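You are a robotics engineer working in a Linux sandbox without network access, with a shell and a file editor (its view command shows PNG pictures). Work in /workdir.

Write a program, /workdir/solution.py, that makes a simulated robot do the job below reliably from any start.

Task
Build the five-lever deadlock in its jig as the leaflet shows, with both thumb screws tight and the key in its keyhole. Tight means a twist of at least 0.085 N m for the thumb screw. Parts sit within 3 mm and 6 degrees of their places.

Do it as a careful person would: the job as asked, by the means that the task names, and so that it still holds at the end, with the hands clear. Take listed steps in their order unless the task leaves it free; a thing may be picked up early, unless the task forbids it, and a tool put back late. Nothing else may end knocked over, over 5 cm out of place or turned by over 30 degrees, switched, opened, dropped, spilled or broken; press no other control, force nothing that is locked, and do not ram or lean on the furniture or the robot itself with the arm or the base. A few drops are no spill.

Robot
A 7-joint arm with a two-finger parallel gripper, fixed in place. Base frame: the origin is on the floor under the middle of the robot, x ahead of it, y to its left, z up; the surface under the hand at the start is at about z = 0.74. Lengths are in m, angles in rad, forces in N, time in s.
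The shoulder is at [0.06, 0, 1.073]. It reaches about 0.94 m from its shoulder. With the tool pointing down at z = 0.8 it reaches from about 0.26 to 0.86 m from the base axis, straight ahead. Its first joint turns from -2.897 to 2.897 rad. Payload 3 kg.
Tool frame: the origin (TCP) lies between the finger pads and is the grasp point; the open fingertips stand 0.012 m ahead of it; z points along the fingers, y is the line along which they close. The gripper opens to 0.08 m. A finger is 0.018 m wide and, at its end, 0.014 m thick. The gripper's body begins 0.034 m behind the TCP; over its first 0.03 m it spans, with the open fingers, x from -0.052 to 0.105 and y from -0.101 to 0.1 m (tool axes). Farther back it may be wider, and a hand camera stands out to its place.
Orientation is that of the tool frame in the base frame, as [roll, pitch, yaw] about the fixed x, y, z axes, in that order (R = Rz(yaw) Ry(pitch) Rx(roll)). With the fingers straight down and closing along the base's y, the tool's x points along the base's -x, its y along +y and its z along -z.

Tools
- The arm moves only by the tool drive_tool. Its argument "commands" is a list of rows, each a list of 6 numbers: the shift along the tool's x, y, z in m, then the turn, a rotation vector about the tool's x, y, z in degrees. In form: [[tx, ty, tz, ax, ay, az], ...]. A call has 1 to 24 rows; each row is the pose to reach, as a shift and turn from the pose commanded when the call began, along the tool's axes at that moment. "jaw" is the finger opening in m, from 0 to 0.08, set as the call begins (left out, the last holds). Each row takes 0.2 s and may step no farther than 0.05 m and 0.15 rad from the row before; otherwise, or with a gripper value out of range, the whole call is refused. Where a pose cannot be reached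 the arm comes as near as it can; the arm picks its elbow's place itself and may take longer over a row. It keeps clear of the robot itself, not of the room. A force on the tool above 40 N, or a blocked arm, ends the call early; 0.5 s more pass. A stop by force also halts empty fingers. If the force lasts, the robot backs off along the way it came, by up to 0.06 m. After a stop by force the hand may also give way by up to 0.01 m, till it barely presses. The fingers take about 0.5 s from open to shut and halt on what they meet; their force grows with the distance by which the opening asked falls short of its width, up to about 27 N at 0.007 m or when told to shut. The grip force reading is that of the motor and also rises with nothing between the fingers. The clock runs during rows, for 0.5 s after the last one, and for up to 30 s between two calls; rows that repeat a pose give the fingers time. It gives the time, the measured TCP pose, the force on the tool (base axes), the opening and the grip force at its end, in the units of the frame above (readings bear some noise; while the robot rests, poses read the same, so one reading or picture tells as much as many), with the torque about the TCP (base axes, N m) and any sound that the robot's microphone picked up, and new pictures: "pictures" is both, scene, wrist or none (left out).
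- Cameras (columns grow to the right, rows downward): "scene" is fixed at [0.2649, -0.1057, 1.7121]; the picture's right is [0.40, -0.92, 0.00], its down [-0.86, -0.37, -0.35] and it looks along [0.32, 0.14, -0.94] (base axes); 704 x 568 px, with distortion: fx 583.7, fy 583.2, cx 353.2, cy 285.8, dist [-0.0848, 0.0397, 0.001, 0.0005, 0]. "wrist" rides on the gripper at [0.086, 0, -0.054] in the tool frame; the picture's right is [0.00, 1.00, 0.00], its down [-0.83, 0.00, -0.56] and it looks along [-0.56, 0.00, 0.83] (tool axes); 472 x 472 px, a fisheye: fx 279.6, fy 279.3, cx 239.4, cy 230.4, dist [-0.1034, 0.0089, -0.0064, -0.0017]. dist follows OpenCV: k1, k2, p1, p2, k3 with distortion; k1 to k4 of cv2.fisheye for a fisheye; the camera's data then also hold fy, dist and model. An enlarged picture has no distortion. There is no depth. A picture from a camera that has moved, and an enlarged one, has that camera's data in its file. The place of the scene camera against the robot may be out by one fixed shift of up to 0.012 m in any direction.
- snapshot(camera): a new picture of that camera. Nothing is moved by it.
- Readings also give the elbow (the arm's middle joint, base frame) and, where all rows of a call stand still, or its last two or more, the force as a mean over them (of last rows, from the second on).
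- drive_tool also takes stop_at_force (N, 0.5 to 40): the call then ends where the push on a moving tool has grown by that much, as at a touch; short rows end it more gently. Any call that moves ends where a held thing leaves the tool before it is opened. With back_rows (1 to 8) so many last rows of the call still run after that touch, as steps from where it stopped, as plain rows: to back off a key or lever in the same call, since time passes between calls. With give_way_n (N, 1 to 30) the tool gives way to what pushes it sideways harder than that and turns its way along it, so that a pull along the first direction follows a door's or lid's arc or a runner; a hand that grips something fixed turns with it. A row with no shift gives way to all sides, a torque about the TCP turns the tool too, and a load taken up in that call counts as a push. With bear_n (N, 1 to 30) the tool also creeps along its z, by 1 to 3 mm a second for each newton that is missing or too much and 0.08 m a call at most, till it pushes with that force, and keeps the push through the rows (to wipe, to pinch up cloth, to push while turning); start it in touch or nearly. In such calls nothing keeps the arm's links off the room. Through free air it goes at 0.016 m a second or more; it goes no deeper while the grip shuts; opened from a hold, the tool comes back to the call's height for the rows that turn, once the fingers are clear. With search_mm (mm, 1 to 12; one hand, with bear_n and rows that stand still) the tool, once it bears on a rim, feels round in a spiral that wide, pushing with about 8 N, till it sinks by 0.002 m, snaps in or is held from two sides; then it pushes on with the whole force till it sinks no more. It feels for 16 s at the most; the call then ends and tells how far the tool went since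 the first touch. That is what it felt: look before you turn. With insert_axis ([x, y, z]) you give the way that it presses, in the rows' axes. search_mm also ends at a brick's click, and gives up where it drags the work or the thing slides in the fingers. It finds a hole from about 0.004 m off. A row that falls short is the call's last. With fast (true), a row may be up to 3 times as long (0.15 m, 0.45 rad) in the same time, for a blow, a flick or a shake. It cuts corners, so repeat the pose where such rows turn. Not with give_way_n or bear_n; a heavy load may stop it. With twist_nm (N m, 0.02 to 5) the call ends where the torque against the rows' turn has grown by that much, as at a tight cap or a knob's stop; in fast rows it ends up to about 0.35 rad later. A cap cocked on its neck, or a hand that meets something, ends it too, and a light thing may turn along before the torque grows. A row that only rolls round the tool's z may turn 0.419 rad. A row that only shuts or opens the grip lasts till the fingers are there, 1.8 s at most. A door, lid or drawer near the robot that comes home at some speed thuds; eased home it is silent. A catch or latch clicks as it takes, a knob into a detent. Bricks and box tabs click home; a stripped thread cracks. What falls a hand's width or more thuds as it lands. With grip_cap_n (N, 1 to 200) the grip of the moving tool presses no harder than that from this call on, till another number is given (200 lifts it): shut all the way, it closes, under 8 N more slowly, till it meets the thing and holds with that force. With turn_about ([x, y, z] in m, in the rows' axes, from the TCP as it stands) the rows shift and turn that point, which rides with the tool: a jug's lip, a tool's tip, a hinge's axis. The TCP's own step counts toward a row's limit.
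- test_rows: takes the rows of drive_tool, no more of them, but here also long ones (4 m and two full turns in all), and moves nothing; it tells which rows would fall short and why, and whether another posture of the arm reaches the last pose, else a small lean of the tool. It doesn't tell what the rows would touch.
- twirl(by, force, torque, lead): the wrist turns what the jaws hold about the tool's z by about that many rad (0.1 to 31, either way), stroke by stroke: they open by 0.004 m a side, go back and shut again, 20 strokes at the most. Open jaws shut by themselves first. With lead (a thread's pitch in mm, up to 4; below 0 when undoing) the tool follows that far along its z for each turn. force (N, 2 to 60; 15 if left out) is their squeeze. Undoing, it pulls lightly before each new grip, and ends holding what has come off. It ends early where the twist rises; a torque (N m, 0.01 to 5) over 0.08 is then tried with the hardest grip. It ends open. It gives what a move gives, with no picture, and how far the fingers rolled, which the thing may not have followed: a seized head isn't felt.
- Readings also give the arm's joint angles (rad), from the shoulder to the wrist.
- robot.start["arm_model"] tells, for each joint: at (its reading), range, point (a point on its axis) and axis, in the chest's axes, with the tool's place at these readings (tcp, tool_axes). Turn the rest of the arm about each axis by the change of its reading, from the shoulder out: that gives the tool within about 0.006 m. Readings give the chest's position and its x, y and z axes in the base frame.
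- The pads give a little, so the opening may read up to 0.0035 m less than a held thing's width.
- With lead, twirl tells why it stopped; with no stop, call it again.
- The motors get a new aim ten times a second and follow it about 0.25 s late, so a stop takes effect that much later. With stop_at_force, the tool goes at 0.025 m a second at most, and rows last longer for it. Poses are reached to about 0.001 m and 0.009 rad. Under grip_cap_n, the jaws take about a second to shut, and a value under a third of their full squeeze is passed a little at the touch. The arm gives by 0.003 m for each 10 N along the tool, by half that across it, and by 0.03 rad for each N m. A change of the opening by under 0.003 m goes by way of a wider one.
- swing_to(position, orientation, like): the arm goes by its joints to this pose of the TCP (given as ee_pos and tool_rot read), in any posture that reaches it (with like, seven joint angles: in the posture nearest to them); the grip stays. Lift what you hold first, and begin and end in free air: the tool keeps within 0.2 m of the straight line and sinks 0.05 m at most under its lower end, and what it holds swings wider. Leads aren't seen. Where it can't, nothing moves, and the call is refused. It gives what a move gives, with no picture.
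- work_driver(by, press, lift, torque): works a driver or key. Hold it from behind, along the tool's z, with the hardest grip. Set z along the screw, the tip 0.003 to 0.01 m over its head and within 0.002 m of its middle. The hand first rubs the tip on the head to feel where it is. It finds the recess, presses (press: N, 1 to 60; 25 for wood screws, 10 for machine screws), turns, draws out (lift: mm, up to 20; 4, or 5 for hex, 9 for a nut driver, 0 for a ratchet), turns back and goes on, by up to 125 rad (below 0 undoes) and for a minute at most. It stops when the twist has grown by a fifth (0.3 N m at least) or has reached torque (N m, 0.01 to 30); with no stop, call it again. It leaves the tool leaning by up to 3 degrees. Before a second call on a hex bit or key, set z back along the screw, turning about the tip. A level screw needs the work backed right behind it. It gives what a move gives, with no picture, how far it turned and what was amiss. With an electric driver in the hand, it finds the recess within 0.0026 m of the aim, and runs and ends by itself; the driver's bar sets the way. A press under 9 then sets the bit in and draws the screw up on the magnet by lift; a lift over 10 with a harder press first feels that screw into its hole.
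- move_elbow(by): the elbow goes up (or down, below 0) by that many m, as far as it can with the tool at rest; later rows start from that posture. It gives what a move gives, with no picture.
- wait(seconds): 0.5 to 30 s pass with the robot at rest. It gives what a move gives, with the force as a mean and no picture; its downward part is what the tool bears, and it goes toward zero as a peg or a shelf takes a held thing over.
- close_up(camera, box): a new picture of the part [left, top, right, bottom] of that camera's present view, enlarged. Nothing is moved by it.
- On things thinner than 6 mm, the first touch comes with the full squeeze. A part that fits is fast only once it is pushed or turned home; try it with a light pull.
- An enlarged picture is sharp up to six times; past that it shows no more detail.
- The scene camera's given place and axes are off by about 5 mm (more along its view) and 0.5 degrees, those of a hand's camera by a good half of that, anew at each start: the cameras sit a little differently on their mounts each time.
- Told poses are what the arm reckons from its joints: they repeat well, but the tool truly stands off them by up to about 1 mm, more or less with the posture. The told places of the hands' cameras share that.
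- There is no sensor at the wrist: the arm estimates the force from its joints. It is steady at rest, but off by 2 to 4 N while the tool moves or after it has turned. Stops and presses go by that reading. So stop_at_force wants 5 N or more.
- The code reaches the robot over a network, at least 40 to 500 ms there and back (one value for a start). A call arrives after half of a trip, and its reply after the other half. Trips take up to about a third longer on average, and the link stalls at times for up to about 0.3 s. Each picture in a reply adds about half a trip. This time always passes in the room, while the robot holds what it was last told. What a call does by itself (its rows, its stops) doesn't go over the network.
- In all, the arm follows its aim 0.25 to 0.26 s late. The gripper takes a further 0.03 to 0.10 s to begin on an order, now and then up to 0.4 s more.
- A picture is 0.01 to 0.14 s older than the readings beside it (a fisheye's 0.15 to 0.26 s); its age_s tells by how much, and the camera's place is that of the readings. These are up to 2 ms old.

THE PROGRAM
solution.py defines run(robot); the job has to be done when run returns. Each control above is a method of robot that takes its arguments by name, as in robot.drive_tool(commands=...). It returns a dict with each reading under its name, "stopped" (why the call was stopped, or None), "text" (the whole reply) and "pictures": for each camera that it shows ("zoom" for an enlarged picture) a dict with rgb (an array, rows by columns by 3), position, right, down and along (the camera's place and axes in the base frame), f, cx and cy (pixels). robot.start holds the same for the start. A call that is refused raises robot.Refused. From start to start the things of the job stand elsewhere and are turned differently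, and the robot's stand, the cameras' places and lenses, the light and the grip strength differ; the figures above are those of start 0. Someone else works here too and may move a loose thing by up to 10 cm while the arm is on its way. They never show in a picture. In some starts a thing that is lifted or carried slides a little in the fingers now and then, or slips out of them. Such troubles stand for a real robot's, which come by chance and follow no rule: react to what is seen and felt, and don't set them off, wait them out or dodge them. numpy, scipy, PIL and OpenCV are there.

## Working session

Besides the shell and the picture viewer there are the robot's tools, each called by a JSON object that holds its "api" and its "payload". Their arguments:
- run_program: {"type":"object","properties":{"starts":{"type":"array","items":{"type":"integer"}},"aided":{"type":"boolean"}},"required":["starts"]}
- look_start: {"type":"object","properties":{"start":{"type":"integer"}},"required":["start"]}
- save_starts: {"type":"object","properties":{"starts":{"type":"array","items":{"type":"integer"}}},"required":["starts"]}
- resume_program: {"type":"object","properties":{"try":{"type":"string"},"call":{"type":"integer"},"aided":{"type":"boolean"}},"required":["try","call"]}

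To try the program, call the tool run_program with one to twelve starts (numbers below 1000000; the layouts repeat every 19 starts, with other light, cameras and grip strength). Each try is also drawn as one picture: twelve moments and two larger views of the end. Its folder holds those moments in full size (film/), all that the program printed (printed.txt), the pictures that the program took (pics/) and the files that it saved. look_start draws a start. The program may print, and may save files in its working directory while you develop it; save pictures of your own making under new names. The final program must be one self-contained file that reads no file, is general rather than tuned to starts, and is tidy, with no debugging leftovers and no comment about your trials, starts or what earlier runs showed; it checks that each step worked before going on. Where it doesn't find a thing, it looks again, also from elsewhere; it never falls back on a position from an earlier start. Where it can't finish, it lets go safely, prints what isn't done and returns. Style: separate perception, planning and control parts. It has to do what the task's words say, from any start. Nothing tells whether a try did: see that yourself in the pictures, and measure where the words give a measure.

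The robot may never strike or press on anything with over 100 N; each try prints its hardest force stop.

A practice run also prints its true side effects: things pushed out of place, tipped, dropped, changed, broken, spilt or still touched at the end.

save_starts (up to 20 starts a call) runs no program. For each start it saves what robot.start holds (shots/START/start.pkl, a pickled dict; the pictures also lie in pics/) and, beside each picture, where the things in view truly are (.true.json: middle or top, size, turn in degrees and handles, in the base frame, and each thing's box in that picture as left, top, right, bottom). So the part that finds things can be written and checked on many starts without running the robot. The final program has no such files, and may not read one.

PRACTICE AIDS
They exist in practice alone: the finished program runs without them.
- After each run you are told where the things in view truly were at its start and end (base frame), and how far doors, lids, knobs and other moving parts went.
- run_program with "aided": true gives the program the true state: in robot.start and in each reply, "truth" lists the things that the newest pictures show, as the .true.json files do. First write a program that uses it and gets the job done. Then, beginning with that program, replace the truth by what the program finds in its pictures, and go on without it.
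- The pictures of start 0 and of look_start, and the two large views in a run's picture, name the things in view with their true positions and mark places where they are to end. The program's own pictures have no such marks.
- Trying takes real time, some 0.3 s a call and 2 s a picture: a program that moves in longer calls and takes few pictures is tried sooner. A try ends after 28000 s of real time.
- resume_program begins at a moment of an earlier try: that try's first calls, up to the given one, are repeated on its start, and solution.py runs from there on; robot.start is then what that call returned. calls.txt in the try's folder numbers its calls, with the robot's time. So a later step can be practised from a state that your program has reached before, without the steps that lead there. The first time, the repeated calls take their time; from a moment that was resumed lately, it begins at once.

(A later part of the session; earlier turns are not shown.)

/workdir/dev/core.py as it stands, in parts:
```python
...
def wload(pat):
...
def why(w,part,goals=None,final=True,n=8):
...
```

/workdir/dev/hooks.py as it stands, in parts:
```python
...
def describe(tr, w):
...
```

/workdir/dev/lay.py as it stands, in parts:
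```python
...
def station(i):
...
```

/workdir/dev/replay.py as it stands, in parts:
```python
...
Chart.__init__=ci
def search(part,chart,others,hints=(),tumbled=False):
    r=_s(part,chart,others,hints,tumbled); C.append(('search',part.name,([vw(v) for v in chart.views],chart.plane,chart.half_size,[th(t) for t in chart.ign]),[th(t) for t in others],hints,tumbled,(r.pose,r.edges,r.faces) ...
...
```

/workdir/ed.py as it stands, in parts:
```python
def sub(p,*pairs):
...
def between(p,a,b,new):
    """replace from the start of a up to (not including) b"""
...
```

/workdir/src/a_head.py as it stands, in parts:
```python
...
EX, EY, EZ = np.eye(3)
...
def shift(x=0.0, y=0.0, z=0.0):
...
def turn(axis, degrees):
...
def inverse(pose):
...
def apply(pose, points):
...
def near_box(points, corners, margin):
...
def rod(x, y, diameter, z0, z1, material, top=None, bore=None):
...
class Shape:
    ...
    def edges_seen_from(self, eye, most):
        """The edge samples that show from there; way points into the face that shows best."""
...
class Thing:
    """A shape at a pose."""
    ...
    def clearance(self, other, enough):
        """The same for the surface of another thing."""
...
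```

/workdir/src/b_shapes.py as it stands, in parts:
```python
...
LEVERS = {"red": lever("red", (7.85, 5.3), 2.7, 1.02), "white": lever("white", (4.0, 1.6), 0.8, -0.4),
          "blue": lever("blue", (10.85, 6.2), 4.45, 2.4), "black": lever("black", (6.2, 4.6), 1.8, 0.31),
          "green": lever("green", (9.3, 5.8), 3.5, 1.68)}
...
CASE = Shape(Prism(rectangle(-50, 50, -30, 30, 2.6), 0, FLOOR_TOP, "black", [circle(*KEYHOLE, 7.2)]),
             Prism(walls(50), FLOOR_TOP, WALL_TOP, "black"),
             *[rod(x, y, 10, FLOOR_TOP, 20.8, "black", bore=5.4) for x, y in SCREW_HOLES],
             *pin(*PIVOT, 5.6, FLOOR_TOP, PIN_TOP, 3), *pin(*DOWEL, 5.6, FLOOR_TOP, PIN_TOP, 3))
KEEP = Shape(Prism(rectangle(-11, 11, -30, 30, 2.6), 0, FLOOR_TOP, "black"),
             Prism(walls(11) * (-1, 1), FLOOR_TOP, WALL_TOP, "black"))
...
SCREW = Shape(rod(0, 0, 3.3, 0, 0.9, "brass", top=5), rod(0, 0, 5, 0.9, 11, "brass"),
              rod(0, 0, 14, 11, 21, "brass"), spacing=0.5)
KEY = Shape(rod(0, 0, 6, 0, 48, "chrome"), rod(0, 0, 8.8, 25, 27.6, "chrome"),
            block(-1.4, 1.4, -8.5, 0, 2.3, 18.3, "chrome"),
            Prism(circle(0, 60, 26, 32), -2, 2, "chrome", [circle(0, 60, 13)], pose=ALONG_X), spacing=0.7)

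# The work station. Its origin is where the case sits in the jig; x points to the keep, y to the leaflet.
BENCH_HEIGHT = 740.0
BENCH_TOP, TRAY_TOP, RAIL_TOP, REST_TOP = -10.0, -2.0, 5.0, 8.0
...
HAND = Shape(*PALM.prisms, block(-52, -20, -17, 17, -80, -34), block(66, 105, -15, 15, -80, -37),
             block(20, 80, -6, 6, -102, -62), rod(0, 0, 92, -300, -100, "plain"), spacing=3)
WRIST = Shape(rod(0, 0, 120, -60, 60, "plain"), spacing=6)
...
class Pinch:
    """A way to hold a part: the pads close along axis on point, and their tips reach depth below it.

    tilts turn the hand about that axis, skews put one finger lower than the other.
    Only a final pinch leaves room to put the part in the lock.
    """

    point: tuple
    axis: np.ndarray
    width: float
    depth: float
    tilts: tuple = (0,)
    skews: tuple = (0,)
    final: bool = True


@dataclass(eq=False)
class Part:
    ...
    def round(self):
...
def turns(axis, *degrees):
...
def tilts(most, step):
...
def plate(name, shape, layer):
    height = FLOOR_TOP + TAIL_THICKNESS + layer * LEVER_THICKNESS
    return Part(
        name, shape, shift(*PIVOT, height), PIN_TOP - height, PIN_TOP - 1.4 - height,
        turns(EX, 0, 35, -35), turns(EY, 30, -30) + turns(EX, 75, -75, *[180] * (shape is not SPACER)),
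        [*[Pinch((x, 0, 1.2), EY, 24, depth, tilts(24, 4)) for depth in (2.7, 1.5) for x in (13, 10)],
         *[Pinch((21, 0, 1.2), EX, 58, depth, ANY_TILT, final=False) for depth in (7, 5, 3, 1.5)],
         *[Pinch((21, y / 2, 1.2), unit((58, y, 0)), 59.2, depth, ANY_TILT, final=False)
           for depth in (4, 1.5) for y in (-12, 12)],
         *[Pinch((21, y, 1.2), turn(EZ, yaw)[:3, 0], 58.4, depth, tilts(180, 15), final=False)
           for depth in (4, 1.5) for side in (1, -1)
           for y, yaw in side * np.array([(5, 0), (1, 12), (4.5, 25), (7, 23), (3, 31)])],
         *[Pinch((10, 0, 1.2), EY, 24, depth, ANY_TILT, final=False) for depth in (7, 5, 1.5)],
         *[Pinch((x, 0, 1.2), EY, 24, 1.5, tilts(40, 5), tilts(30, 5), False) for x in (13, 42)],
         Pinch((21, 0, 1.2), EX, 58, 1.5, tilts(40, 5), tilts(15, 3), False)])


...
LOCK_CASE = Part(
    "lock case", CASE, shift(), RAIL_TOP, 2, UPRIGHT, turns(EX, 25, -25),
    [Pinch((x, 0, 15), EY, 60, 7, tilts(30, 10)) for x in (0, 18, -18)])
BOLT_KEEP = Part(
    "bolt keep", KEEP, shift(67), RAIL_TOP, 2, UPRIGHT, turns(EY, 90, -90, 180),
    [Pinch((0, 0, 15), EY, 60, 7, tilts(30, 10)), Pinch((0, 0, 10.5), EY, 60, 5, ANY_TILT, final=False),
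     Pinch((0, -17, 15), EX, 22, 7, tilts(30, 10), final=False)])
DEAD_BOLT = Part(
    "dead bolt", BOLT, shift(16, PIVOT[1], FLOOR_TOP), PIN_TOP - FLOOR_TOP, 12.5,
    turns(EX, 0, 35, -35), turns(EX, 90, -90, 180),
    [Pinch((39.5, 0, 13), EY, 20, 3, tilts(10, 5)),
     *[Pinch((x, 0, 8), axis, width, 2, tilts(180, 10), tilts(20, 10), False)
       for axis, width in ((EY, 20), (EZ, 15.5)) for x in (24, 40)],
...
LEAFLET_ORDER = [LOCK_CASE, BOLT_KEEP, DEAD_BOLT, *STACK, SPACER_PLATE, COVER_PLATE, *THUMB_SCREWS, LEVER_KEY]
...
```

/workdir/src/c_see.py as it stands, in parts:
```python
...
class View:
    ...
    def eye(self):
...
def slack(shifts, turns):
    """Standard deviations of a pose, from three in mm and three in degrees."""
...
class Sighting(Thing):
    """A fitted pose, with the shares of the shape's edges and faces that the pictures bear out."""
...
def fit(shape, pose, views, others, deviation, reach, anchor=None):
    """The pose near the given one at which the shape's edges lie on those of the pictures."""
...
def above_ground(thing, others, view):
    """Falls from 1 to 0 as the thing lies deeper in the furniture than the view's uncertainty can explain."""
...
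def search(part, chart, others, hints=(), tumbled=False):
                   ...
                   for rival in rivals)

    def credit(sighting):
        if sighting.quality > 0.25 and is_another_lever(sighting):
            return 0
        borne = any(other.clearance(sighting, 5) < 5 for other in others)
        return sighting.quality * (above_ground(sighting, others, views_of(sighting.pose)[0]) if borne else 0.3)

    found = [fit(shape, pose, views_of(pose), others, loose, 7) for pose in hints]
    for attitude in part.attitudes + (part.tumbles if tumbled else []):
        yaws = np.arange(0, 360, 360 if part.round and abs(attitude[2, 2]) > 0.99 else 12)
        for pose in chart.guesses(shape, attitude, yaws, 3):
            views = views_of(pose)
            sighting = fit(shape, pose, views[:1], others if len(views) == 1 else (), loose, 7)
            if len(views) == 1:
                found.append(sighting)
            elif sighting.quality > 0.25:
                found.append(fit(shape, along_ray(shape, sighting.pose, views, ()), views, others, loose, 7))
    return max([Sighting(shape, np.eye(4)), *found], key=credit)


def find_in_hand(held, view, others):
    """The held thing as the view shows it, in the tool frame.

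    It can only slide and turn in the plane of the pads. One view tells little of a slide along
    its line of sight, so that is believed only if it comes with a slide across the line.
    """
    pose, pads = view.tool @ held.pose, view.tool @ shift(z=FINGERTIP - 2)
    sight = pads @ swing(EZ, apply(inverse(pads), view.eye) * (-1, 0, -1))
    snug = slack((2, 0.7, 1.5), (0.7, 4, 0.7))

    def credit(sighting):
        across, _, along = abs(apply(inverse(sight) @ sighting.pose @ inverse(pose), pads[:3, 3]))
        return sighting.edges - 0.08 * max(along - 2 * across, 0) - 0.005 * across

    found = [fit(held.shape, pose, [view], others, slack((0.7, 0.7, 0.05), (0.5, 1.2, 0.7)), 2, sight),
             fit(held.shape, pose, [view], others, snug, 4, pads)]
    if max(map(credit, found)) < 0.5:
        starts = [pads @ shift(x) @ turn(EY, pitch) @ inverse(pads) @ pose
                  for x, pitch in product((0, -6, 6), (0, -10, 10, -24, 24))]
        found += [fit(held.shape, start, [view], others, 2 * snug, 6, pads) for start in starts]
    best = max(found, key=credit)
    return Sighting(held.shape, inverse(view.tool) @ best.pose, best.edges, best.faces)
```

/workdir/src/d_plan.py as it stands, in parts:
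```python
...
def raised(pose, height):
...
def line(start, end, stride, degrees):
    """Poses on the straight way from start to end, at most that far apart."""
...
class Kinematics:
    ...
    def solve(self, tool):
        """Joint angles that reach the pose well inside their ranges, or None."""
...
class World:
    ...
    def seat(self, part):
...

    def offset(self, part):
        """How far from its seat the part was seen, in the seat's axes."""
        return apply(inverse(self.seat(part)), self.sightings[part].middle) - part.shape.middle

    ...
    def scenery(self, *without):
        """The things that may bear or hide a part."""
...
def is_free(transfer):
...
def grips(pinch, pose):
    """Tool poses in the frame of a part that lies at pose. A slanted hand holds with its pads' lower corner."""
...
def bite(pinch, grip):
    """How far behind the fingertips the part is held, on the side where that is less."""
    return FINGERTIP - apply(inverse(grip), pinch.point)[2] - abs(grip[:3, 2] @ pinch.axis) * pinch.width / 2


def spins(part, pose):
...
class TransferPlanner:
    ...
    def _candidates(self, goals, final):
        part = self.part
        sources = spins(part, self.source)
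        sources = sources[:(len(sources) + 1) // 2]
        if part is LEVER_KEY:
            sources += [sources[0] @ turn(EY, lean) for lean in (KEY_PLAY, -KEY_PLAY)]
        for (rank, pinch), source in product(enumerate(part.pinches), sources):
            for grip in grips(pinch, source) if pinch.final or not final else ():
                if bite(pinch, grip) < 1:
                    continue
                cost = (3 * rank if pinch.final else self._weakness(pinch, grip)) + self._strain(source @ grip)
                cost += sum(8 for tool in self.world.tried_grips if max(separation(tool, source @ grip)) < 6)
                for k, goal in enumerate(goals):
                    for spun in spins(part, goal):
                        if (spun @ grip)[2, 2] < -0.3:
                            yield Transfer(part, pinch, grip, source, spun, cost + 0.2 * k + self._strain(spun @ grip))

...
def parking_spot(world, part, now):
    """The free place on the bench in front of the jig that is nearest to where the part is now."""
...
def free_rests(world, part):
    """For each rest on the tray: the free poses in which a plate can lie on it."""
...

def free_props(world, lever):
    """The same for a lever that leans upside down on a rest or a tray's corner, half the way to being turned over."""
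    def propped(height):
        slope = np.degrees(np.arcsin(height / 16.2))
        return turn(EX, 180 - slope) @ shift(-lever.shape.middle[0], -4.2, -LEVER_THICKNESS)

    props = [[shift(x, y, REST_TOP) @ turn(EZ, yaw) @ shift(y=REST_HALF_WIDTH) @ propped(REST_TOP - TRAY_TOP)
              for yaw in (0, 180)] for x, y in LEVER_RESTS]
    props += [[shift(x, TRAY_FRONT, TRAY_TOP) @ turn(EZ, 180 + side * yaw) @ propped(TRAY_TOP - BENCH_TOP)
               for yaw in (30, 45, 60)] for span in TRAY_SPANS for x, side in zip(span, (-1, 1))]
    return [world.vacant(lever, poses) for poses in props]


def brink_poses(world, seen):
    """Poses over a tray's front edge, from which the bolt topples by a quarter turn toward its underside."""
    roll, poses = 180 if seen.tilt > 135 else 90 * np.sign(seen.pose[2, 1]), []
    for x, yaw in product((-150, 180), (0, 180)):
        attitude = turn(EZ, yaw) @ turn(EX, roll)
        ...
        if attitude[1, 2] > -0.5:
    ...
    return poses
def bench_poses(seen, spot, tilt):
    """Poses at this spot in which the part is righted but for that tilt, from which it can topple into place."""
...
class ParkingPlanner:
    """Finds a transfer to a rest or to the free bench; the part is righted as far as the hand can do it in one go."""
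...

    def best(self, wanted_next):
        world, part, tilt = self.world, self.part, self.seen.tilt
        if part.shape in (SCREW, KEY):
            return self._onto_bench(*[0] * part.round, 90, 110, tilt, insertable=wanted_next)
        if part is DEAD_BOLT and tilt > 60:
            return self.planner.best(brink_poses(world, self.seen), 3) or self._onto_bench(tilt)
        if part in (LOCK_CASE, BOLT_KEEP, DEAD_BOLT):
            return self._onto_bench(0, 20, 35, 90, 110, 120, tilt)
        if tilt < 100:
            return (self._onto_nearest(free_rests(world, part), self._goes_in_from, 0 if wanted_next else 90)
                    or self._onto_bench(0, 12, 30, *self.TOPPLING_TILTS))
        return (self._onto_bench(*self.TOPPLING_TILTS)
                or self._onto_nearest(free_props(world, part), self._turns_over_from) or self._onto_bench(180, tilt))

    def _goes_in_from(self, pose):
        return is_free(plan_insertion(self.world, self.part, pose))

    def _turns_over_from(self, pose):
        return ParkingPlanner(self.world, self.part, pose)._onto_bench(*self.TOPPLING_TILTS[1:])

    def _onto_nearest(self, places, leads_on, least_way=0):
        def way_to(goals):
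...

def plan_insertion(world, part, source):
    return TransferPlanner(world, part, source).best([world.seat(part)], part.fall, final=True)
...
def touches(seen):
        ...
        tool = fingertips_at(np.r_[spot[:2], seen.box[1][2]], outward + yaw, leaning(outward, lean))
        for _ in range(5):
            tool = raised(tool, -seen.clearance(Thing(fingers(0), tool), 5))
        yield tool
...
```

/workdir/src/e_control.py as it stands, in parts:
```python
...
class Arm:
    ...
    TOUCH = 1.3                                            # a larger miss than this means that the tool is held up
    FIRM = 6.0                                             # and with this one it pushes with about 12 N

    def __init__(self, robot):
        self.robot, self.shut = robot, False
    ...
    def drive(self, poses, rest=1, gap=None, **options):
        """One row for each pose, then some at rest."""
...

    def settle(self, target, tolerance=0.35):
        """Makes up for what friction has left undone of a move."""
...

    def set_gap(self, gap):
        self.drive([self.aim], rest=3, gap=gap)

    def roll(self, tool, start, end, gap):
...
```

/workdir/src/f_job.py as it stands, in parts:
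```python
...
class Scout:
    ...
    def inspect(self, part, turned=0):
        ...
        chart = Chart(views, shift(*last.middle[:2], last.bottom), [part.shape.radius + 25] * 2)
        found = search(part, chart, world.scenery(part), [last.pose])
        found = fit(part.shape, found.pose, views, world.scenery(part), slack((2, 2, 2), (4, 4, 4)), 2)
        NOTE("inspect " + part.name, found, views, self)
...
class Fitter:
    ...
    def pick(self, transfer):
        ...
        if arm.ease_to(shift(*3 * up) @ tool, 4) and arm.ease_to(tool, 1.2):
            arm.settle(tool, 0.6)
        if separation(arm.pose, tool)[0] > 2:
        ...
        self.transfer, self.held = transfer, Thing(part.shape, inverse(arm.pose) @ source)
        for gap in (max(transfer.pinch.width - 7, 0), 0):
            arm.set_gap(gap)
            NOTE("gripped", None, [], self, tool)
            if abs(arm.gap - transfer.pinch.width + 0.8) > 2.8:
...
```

```bash
cd /workdir && for p in "bolt keep" "lock case" "key" "cover plate" "spacer plate" "dead bolt"; do echo -n "$p: "; grep -h "inspect $p" runs/0{20,22,33,34}*/notes.txt | grep -oE " e[0-9.]+ f[0-9.]+" | sed 's/[ef]//g' | awk '{r=($2-.1)/.6; if(r>1)r=1; if(r<0)r=0; printf "%d\n", $1*r*100}' | sort -n | awk '{a[NR]=$1} END{for(i=1;i<=NR;i++) if(a[i]>25 && a[i]<52) printf "%d ",a[i]; print "| n",NR,"median",a[int(NR/2)]}'; done; grep -h "inspect .*keep" runs/034_start81/notes.txt | head -2; python mont.py pics/a.png 4 340 runs/034_start81/n{039_0,039_1,061_0,061_1,099_0,101_0,103_0,120_0}.jpg
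```

```text
bolt keep: 30 30 36 39 40 41 43 50 | n 118 median 68
lock case: | n 133 median 65
key: 28 45 45 45 46 47 47 49 49 50 50 50 51 51 51 51 51 | n 34 median 51
cover plate: | n 71 median 81
spacer plate: 26 30 49 | n 79 median 74
dead bolt: 38 | n 137 median 62
28 c77 inspect bolt keep e0.64 f0.78 [-20.8 -190.6 -9.6] y-8.9 t0.1
36 c103 inspect bolt keep e0.11 f0.99 [28.6 1.3 -11.6] y0.3 t8.8
```

View /workdir/pics/a.png

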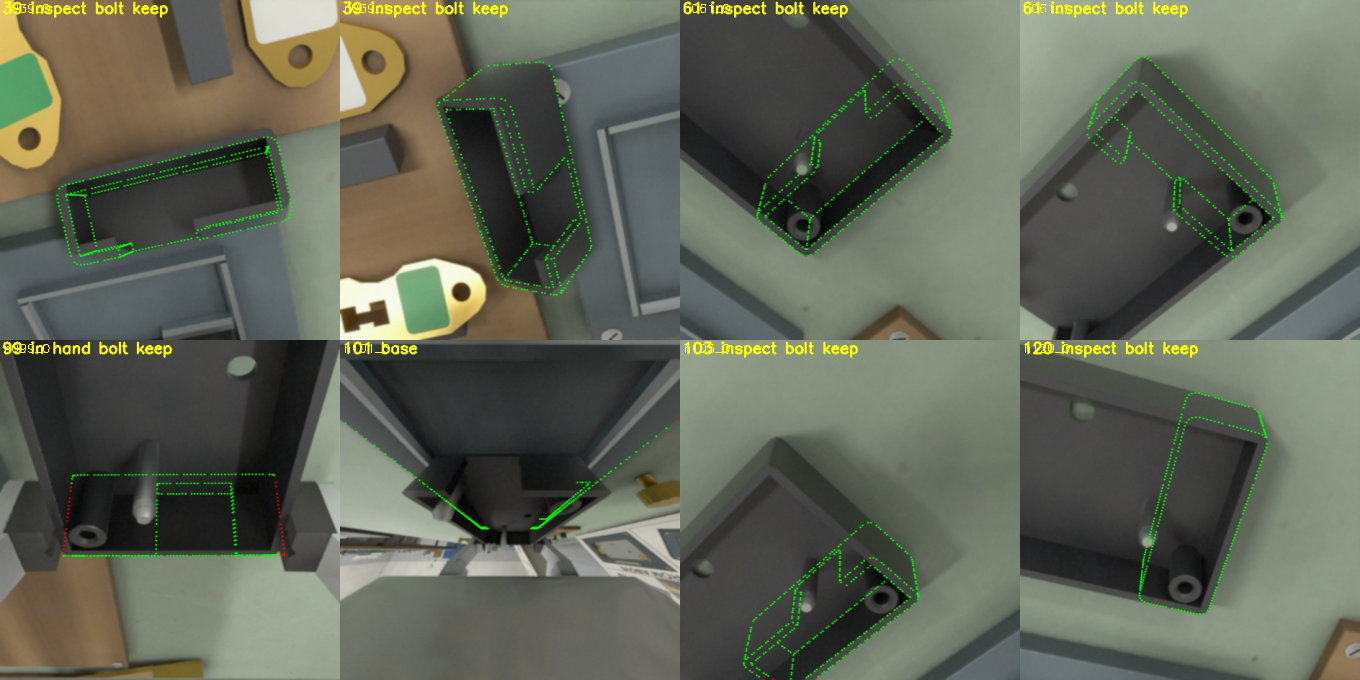

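```bash
cd /workdir && cat > e.py <<'X'
from ed import *
# in-hand credit
sub('c_see', '''    It can only slide and turn in the plane of the pads. One view tells little of a slide along
    its line of sight, so that is believed only if it comes with a slide across the line.
''', '''    It can only slide and turn in the plane of the pads. One view tells little of a move along
    its line of sight, so that is believed only if the edges have also moved across the line.
''', '''
    def credit(sighting):
        across, _, along = abs(apply(inverse(sight) @ sighting.pose @ inverse(pose), pads[:3, 3]))
''', '''    points = held.shape.edges_seen_from(apply(inverse(pose), view.eye), 100).point

    def credit(sighting):
        across, _, along = abs(apply(inverse(sight) @ (sighting.pose - pose), points)).mean(0)
''')
between('c_see', 'def search(part', '    found = [fit(shape, pose, views_of(pose), others, loose, 7) for pose in hints]', '''def overlap(a, b):
    """Whether the first thing's middle lies within the second."""
    middle = apply(inverse(b.pose), a.middle)
    return np.linalg.norm(a.middle - b.middle) < 12 or near_box(middle[None], b.shape.corners, -3)[0]


def search(part, chart, others, hints=(), tumbled=False):
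    """The most credible sighting, from the hinted poses and those that the chart suggests."""
    shape, loose = part.shape, slack((5, 5, 8), (7, 7, 8))
    rivals = [other for other in others if any({shape, other.shape} <= group for group in LOOKALIKES)]

    def views_of(pose):
        return chart.views_of(apply(pose, shape.middle), shape.radius)

    @lru_cache(maxsize=None)
    def claim(rival):
        return fit(rival.shape, rival.pose, views_of(rival.pose), (), loose, 7).quality

    @lru_cache(maxsize=None)
    def credit(sighting):
        if sighting.quality < 0.1 or any(overlap(sighting, r) and claim(r) > sighting.quality for r in rivals):
            return 0
        borne = any(other.clearance(sighting, 5) < 5 for other in others)
        return sighting.quality * (above_ground(sighting, others, views_of(sighting.pose)[0]) if borne else 0.3)

    def variants(pose):
        for axis, degrees in product((EX, EY, EZ), (22, -22, 45, -45, 90, -90, 180)):
            start = pose @ shift(*shape.middle) @ turn(axis, degrees) @ shift(*-shape.middle)
            yield fit(shape, start, views_of(pose), others, loose, 7)

''')
sub('c_see', '''    return max([Sighting(shape, np.eye(4)), *found], key=credit)
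''', '''    best, last = max([Sighting(shape, np.eye(4)), *found], key=credit), 0.15
    while (hints or tumbled) and last + 0.03 < credit(best) < 0.55:
        best, last = max([best, *variants(best.pose)], key=credit), credit(best)
    return best
''')
sub('b_shapes', '''
# The work station.''', '''LOOKALIKES = {*LEVERS.values()}, {CASE, KEEP}

# The work station.''', 'turns(EY, 90, -90, 180),\n    [Pinch((0, 0, 15)', 'turns(EY, 45, -45, 90, -90, 180),\n    [Pinch((0, 0, 15)',
'''rod(0, 0, 92, -300, -100, "plain"), spacing=3)''', '''rod(0, 0, 92, -180, -100, "plain"), rod(0, 0, 116, -320, -180, "plain"),
             spacing=3)''')
# turning over
between('d_plan', 'def free_props(', 'def brink_poses(', '')
sub('d_plan', '(spun @ grip)[2, 2] < -0.3:', '(spun @ grip)[2, 2] < 0:')
between('d_plan', '    def best(self, wanted_next):', '    def _onto_nearest(', '''    def best(self, wanted_next):
        part, tilt = self.part, self.seen.tilt
        if part.shape in (SCREW, KEY):
            ready = wanted_next and self._onto_bench(*[0] * part.round, 90, suits=self._goes_in_from)
            return ready or self._onto_bench(*[0] * part.round, 90, 110, tilt)
        if part is DEAD_BOLT and tilt > 60:
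            return self.planner.best(brink_poses(self.world, self.seen), 3) or self._onto_bench(tilt)
        if part in (LOCK_CASE, BOLT_KEEP, DEAD_BOLT):
            return self._onto_bench(0, 20, 35, 90, 110, 120, tilt)
        upright = tilt < 100 and (self._onto_rest(0 if wanted_next else 90) or self._onto_bench(0, 12, 30))
        return upright or self._onto_bench(*self.TOPPLING_TILTS, suits=self._topples) or self._onto_bench(180, tilt)

    def _goes_in_from(self, pose):
        return is_free(plan_insertion(self.world, self.part, pose))

    def _topples(self, pose):
        """Whether a plate that stands on its edge leans far enough to fall onto its underside."""
        plate = Thing(self.part.shape, pose)
        return (plate.middle[2] - plate.bottom) / np.tan(np.radians(plate.tilt)) > 5

''')
between('d_plan', '    def _onto_nearest(', 'def plan_insertion(', '''    def _onto_rest(self, least_way):
        def way_to(goals):
            return np.linalg.norm(apply(goals[0], self.part.shape.middle) - self.seen.middle)

        for goals in sorted(filter(None, free_rests(self.world, self.part)), key=way_to):
            transfer = self.planner.best(goals, 3) if way_to(goals) >= least_way else None
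            if is_free(transfer) and self._goes_in_from(transfer.goal):
                return transfer
        return None

    def _onto_bench(self, *tilts_left, suits=lambda pose: True):
        spot = parking_spot(self.world, self.part, self.seen.middle)
        for tilt in (tilt for tilt in tilts_left if tilt < self.seen.tilt + 15):
            goals = list(filter(suits, bench_poses(self.seen, spot, tilt)))
            transfer = self.planner.best(goals, 16 if tilt in self.TOPPLING_TILTS else 8)
            if transfer:
                return transfer
        return None


''')
sub('f_job', '''        found = search(part, chart, world.scenery(part), [last.pose])
''', '''        found = search(part, chart, world.scenery(part), world.likely_poses(part))
''', '''        for gap in (max(transfer.pinch.width - 7, 0), 0):
            arm.set_gap(gap)
''', '''        for squeeze in (arm.GENTLE_SQUEEZE, arm.FULL_SQUEEZE):
            with suppress(Bump):
                arm.set_gap(0, squeeze)
''', 'arm.settle(tool, 0.6)', 'arm.settle(tool, 0.6, tries=2)')
sub('d_plan', '''    def offset(self, part):
''', '''    def likely_poses(self, part):
        """Where the part was last thought to be, and its seat if it may have fallen into that."""
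        last, due = self.sightings[part], next(other for other in LEAFLET_ORDER if other not in self.built)
        near = part is due and np.linalg.norm(self.offset(part)[:2]) < 15
        return [last.pose, self.seat(part)] if near else [last.pose]

    def offset(self, part):
''')
sub('e_control', 'def settle(self, target, tolerance=0.35):', 'def settle(self, target, tolerance=0.35, tries=5):', '''        for _ in range(5):
            if separation''', '''        for _ in range(tries):
            if separation''', '''    def set_gap(self, gap):
        self.drive([self.aim], rest=3, gap=gap)
''', '''    def set_gap(self, gap, squeeze=FULL_SQUEEZE):
        self.drive([self.aim], rest=3, gap=gap, grip_cap_n=squeeze)
''', '''pushes with about 12 N
''', '''pushes with about 12 N
    GENTLE_SQUEEZE, FULL_SQUEEZE = 7, 200                  # caps on the grip's force, in N
''')
X
PYTHONPATH=. python e.py; cat ed.py | head -20; cd dev; cat > t.py <<'X'
from core import *
for pat in ['034_start78/w119*','034_start78/w125*','034_start78/w153*','034_start78/w098*','034_start78/w131*','034_start82/w079*']:
    w,p=wload(pat);t=time.time();tr=ParkingPlanner(w,p,w.sightings[p].pose).best(True)
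    print(pat,tr and (describe(tr,w),round(Thing(p.shape,tr.goal).tilt),w.kinematics.solve(raised(tr.goal@tr.grip,tr.fall))),round(time.time()-t))
X
python t.py
```

```text
def sub(p,*pairs):
    p='/workdir/src/'+p+'.py' if '/' not in p else p
    s=open(p).read()
    for a,b in zip(pairs[::2],pairs[1::2]):
        assert s.count(a)==1,(s.count(a),a)
        s=s.replace(a,b)
    open(p,'w').write(s)
def between(p,a,b,new):
    """replace from the start of a up to (not including) b"""
    p='/workdir/src/'+p+'.py';s=open(p).read();assert s.count(a)==1,(s.count(a),a)
    i=s.index(a);j=s.index(b,i+1) if b else len(s)
    open(p,'w').write(s[:i]+new+s[j:])
034_start78/w119* ('white lever to [ 215. -194.   -7.] p27 cost26 o14 f1.7 t1/1 y-82/-37 ', 179, array([ 0.73,  0.48,  0.  ,  2.44, -0.05,  0.2 ,  0.65])) 10
034_start78/w125* ('white lever to [ 196. -179.   -7.] p6 cost37 o5 f3.1 t1/2 y-36/9 ', 178, array([ 0.79,  0.49,  0.  ,  2.43,  0.06,  0.19, -0.21])) 11
034_start78/w153* ('white lever to [ 140. -179.   -7.] p26 cost24 o14 f1.6 t0/0 y37/37 ', 180, array([ 0.83,  0.52,  0.  ,  2.34,  0.  ,  0.28, -0.6 ])) 11
034_start78/w098* ('white lever to [ 129. -165.   -7.] p26 cost47 o9 f1.7 t1/0 y-13/-13 ', 180, array([0.83, 0.52, 0.  , 2.34, 0.02, 0.28, 0.25])) 15
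034_start78/w131* ('white lever to [ 171. -163.   -3.] p9 cost14 o14 f0.8 t5/5 y-58/-13 ', 154, array([ 0.85,  0.51,  0.  ,  2.34,  0.33,  0.27, -0.02])) 12
034_start82/w079* ('red lever to [ -41. -174.   -7.] p7 cost24 o14 f1.6 t0/0 y1/46 ', 180, array([ 0.55,  0.38,  0.  ,  2.68, -0.01,  0.08, -0.25])) 12
```

```bash
cd /workdir/dev; cat > t.py <<'X'
from core import *
for pat in ['034_start78/w125*','034_start78/w153*']:
    w,p=wload(pat);seen=w.sightings[p];spot=parking_spot(w,p,seen.middle);print(apply(inverse(w.station),spot),np.linalg.norm(spot[:2]))
    P0=p.pinches;p.pinches=[Pinch((45,0,1.2),EY,24,1.5,(-25,-22,22,25))]
    why(w,p,bench_poses(seen,spot,78),False,14);p.pinches=P0
X
python t.py | cut -c1-230
```

```text
[ 175. -180.  -10.] 527.2762515286956
[ 150. -160.  -10.] 545.7992524626562
```

```bash
cd /workdir/dev; cat > t.py <<'X'
from core import *
w,p=wload('034_start78/w125*');seen=w.sightings[p]
for t in (0,10,15,20,25):
    pi=Pinch((45,0,1.2),EY,24,1.5,(t,));print(t,[(round(bite(pi,g),2)) for g in grips(pi,np.eye(4))],[1 for g in grips(pi,seen.pose)])
for pat in ['034_start78/w125*','034_start78/w153*']:
    w,p=wload(pat);seen=w.sightings[p];spot=parking_spot(w,p,seen.middle)
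    P0=p.pinches;p.pinches=[Pinch((45,0,1.2),EY,24,1.5,(-155,-158,158,155))]
    why(w,p,bench_poses(seen,spot,78),False,12);p.pinches=P0
X
python t.py | cut -c1-200
```

```text
0 [np.float64(1.5), np.float64(1.5)] []
10 [np.float64(0.43), np.float64(0.43)] []
15 [np.float64(0.24), np.float64(0.24)] []
20 [np.float64(0.03), np.float64(0.03)] []
25 [np.float64(-0.35), np.float64(-0.35)] []
```

```bash
cd /workdir && cat > e.py <<'X'
from ed import *
sub('b_shapes', '''    Only a final pinch leaves room to put the part in the lock.
''', '''    Only a final pinch leaves room to put the part in the lock. On straight edges a pad's corner is hold enough.
''', '''    final: bool = True
''', '''    final: bool = True
    straight: bool = False
''', '''         Pinch((21, 0, 1.2), EX, 58, 1.5, tilts(40, 5), tilts(15, 3), False)])''', '''         Pinch((21, 0, 1.2), EX, 58, 1.5, tilts(40, 5), tilts(15, 3), False),
         *[Pinch((x, 0, 1.2), EY, 24, 1.7, tuple(range(150, 211, 3)), final=False, straight=True) for x in (12, 44)]])''')
sub('d_plan', '''on the side where that is less."""
''', '''on the side where that is less."""
    if pinch.straight:
        return pinch.depth
''')
X
PYTHONPATH=. python e.py; cd dev; cat > t.py <<'X'
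from core import *
for pat in ['034_start78/w125*','034_start78/w153*']:
    w,p=wload(pat);seen=w.sightings[p];spot=parking_spot(w,p,seen.middle)
    P0=p.pinches;p.pinches=P0[-1:]
    why(w,p,bench_poses(seen,spot,78),False,10);p.pinches=P0
for pat in ['034_start78/w119*','034_start78/w125*','034_start78/w153*','034_start78/w098*','034_start78/w131*','034_start82/w079*']:
    w,p=wload(pat);t=time.time();tr=ParkingPlanner(w,p,w.sightings[p].pose).best(True)
    print(pat,tr and (describe(tr,w),round(Thing(p.shape,tr.goal).tilt),w.kinematics.solve(raised(tr.goal@tr.grip,tr.fall))),round(time.time()-t))
X
python t.py | cut -c1-200
```

```text
   False white lever to [ 169. -179.   39.] p0 cost37 o14 f12.0 t24/77 y54/53  {} {'bench': -29.4, 'jig': -6.4, 'trays': -5.5, 'lock case': -4.0, 'thumb screw 1': -7.5, 'thumb screw 2': -2.4}
   False white lever to [ 169. -179.   39.] p0 cost37 o14 f12.0 t21/80 y54/53  {} {'bench': -32.4, 'jig': -7.9, 'trays': -7.0, 'lock case': -4.2, 'bolt keep': 0.5, 'dead bolt': -4.2, 'red lever': -2.3
   False white lever to [ 169. -179.   39.] p0 cost37 o14 f0.0 t27/74 y54/53  {'bench': -1.7} {'bench': -38.3, 'jig': -7.1, 'trays': -6.6, 'lock case': -4.2, 'thumb screw 1': -4.6, 'thumb screw 2': -0
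   False white lever to [ 172. -175.   39.] p0 cost37 o14 f12.0 t24/77 y54/8  {} {'bench': -29.4, 'jig': 0.9, 'trays': -7.6, 'green lever': -3.0, 'black lever': -2.6, 'spacer plate': -4.1, 'thumb scre
   False white lever to [ 172. -175.   39.] p0 cost37 o14 f12.0 t21/80 y54/8  {} {'bench': -32.4, 'jig': -5.3, 'trays': -7.0, 'green lever': -4.2, 'black lever': -3.5, 'spacer plate': -3.8, 'thumb scr
   False white lever to [ 169. -179.   39.] p0 cost37 o14 f12.0 t18/83 y54/53  {} {'bench': -35.3, 'jig': -7.9, 'trays': -7.0, 'lock case': -4.1, 'bolt keep': -1.6, 'dead bolt': -1.5, 'red lever': -3.
   False white lever to [ 172. -175.   39.] p0 cost37 o14 f0.0 t27/74 y54/8  {'bench': -1.7} {'bench': -38.3, 'jig': -3.4, 'trays': -7.0, 'green lever': -3.9, 'black lever': -3.1, 'spacer plate': -4.1
   False white lever to [ 169. -179.   39.] p0 cost37 o14 f0.0 t30/71 y54/53  {'bench': -7.3} {'bench': -35.0, 'jig': 0.1, 'trays': -6.8, 'lock case': -3.8, 'thumb screw 2': -1.2}
   False white lever to [ 172. -175.   39.] p0 cost38 o14 f12.0 t18/83 y54/8  {} {'bench': -35.3, 'jig': -5.3, 'trays': -7.0, 'green lever': -3.3, 'black lever': -3.1, 'spacer plate': -3.4, 'thumb scr
   False white lever to [ 170. -183.   39.] p0 cost38 o14 f12.0 t24/77 y54/98  {} {'bench': -29.4, 'trays': 0.5, 'thumb screw 2': -2.6}
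   False white lever to [ 150. -154.   39.] p0 cost37 o14 f0.0 t24/78 y-22/-22  IK {'bench': -42.2, 'jig': -6.5, 'trays': -7.0, 'blue lever': -4.1, 'green lever': -3.3, 'black lever': -4.1, 'key': -2.
   False white lever to [ 146. -156.   39.] p0 cost37 o14 f0.0 t24/78 y-22/23  IK {'bench': -42.2, 'jig': -7.8, 'trays': -6.9, 'lock case': -4.2, 'dead bolt': -5.4, 'red lever': -4.1, 'black lever': -
   False white lever to [ 150. -154.   39.] p0 cost37 o14 f12.0 t21/81 y-22/-22  {} {'bench': -33.2, 'jig': -6.6, 'trays': -7.0, 'blue lever': -3.6, 'green lever': -3.3, 'black lever': -3.5, 'key': -2
   False white lever to [ 150. -154.   39.] p0 cost37 o14 f0.0 t27/75 y-22/-22  IK {'bench': -39.1, 'jig': -6.3, 'trays': -7.0, 'blue lever': -0.6, 'green lever': -3.6, 'black lever': -4.2, 'key': -3.
   False white lever to [ 146. -156.   39.] p0 cost37 o14 f12.0 t21/81 y-22/23  {} {'bench': -33.2, 'jig': -7.9, 'trays': -6.9, 'lock case': -4.1, 'bolt keep': -0.4, 'dead bolt': -5.5, 'red lever': -3
   False white lever to [ 146. -156.   39.] p0 cost37 o14 f0.0 t27/75 y-22/23  IK {'bench': -39.1, 'jig': -8.0, 'trays': -7.0, 'lock case': -4.2, 'bolt keep': -3.8, 'dead bolt': -8.8, 'red lever': 1.0
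   False white lever to [ 150. -154.   39.] p0 cost37 o14 f12.0 t18/84 y-22/-22  {} {'bench': -36.0, 'jig': -7.4, 'trays': -6.9, 'blue lever': -3.8, 'green lever': -3.4, 'black lever': -3.1, 'spacer p
   False white lever to [ 146. -156.   39.] p0 cost38 o14 f12.0 t18/84 y-22/23  {} IK
   False white lever to [ 150. -154.   39.] p0 cost38 o14 f0.0 t30/72 y-22/-22  IK {'bench': -35.8, 'jig': -7.8, 'trays': -7.2, 'black lever': -3.3, 'key': -3.8}
   False white lever to [ 146. -156.   39.] p0 cost38 o14 f0.0 t30/72 y-22/23  IK {'bench': -35.8, 'jig': -7.8, 'trays': -6.8, 'lock case': -4.1, 'bolt keep': -4.0, 'dead bolt': -10.2, 'green lever': 
034_start78/w119* ('white lever to [ 215. -194.   -7.] p27 cost26 o14 f1.7 t1/1 y-82/-37 ', 179, array([ 0.73,  0.48,  0.  ,  2.44, -0.05,  0.2 ,  0.65])) 12
034_start78/w125* ('white lever to [ 169. -179.   39.] p38 cost40 o14 f11.4 t24/77 y54/53 ', 79, array([ 1.09,  0.98,  0.  ,  1.54, -0.65,  1.84, -0.35])) 9
034_start78/w153* ('white lever to [ 154. -159.   -2.] p39 cost49 o14 f14.7 t15/87 y158/68 ', 78, array([ 1.19,  1.04,  0.  ,  1.49, -0.85,  1.94, -0.44])) 9
034_start78/w098* ('white lever to [ 129. -165.   -7.] p26 cost47 o9 f1.7 t1/0 y-13/-13 ', 180, array([0.83, 0.52, 0.  , 2.34, 0.02, 0.28, 0.25])) 19
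034_start78/w131* ('white lever to [ 171. -163.   -3.] p9 cost14 o14 f0.8 t5/5 y-58/-13 ', 154, array([ 0.85,  0.51,  0.  ,  2.34,  0.33,  0.27, -0.02])) 14
034_start82/w079* ('red lever to [ -41. -174.   -7.] p7 cost24 o14 f1.6 t0/0 y1/46 ', 180, array([ 0.55,  0.38,  0.  ,  2.68, -0.01,  0.08, -0.25])) 14
```

```bash
cd /workdir; wc -l src/*.py; cat mk.sh; cat rs.sh; free -m
```

```text
   370 src/a_head.py
   216 src/b_shapes.py
   465 src/c_see.py
   555 src/d_plan.py
   165 src/e_control.py
   470 src/f_job.py
  2241 total
#!/bin/bash
cd /workdir; cat src/*.py dev/hooks.py $@ > solution.py; python -c "import solution"
#!/bin/bash
# ./rs.sh RUNDIRGLOB partIndex [extra.py]: build a solution that resumes at that part
cd /workdir; f=$(ls runs/$1/s$2_*.pkl); echo $f
python - $f > dev/_rs.py <<'X'
import sys,base64
print(f"""
import base64
_S = pickle.loads(base64.b64decode({base64.b64encode(open(sys.argv[1],'rb').read())!r}))
_init2 = Job.__init__
def _i2(self, robot):
    now = robot.start
    robot.start = dict(_S['start'], pictures={{k: dict(v, rgb=np.zeros(v['rgb'], 'u1')) for k, v in _S['lens'].items()}})
    _init2(self, robot); w, c, a = self.world, self.cameras, self.arm; PN = {{p.name: p for p in LEAFLET_ORDER}}
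    a._note(now if 'ee_pos' in now else robot.wait(seconds=.5)); a.aim = _S['arm'][1] if separation(_S['arm'][1], a.pose)[0] < 2 else a.pose
    c.mount, _, c.bench_colour = _S['cam']
    w.station, w.leaflet = _S['J'], Thing(LEAFLET, _S['L']); w.built = [PN[k] for k in _S['B']]; w.sightings = {{PN[k]: Sighting(PN[k].shape, p) for k, p in _S['S'].items()}}
Job.__init__ = _i2
def _b(self):
    for part in LEAFLET_ORDER[len(self.world.built):_UNTIL]: self.mount(part)
    self.scout.stand_back()
Job.build = _b; _UNTIL = 99
""")
X
./mk.sh dev/_rs.py $3
               total        used        free      shared  buff/cache   available
Mem:            3984         327        3689          13         184        3657
Swap:              0           0           0
```

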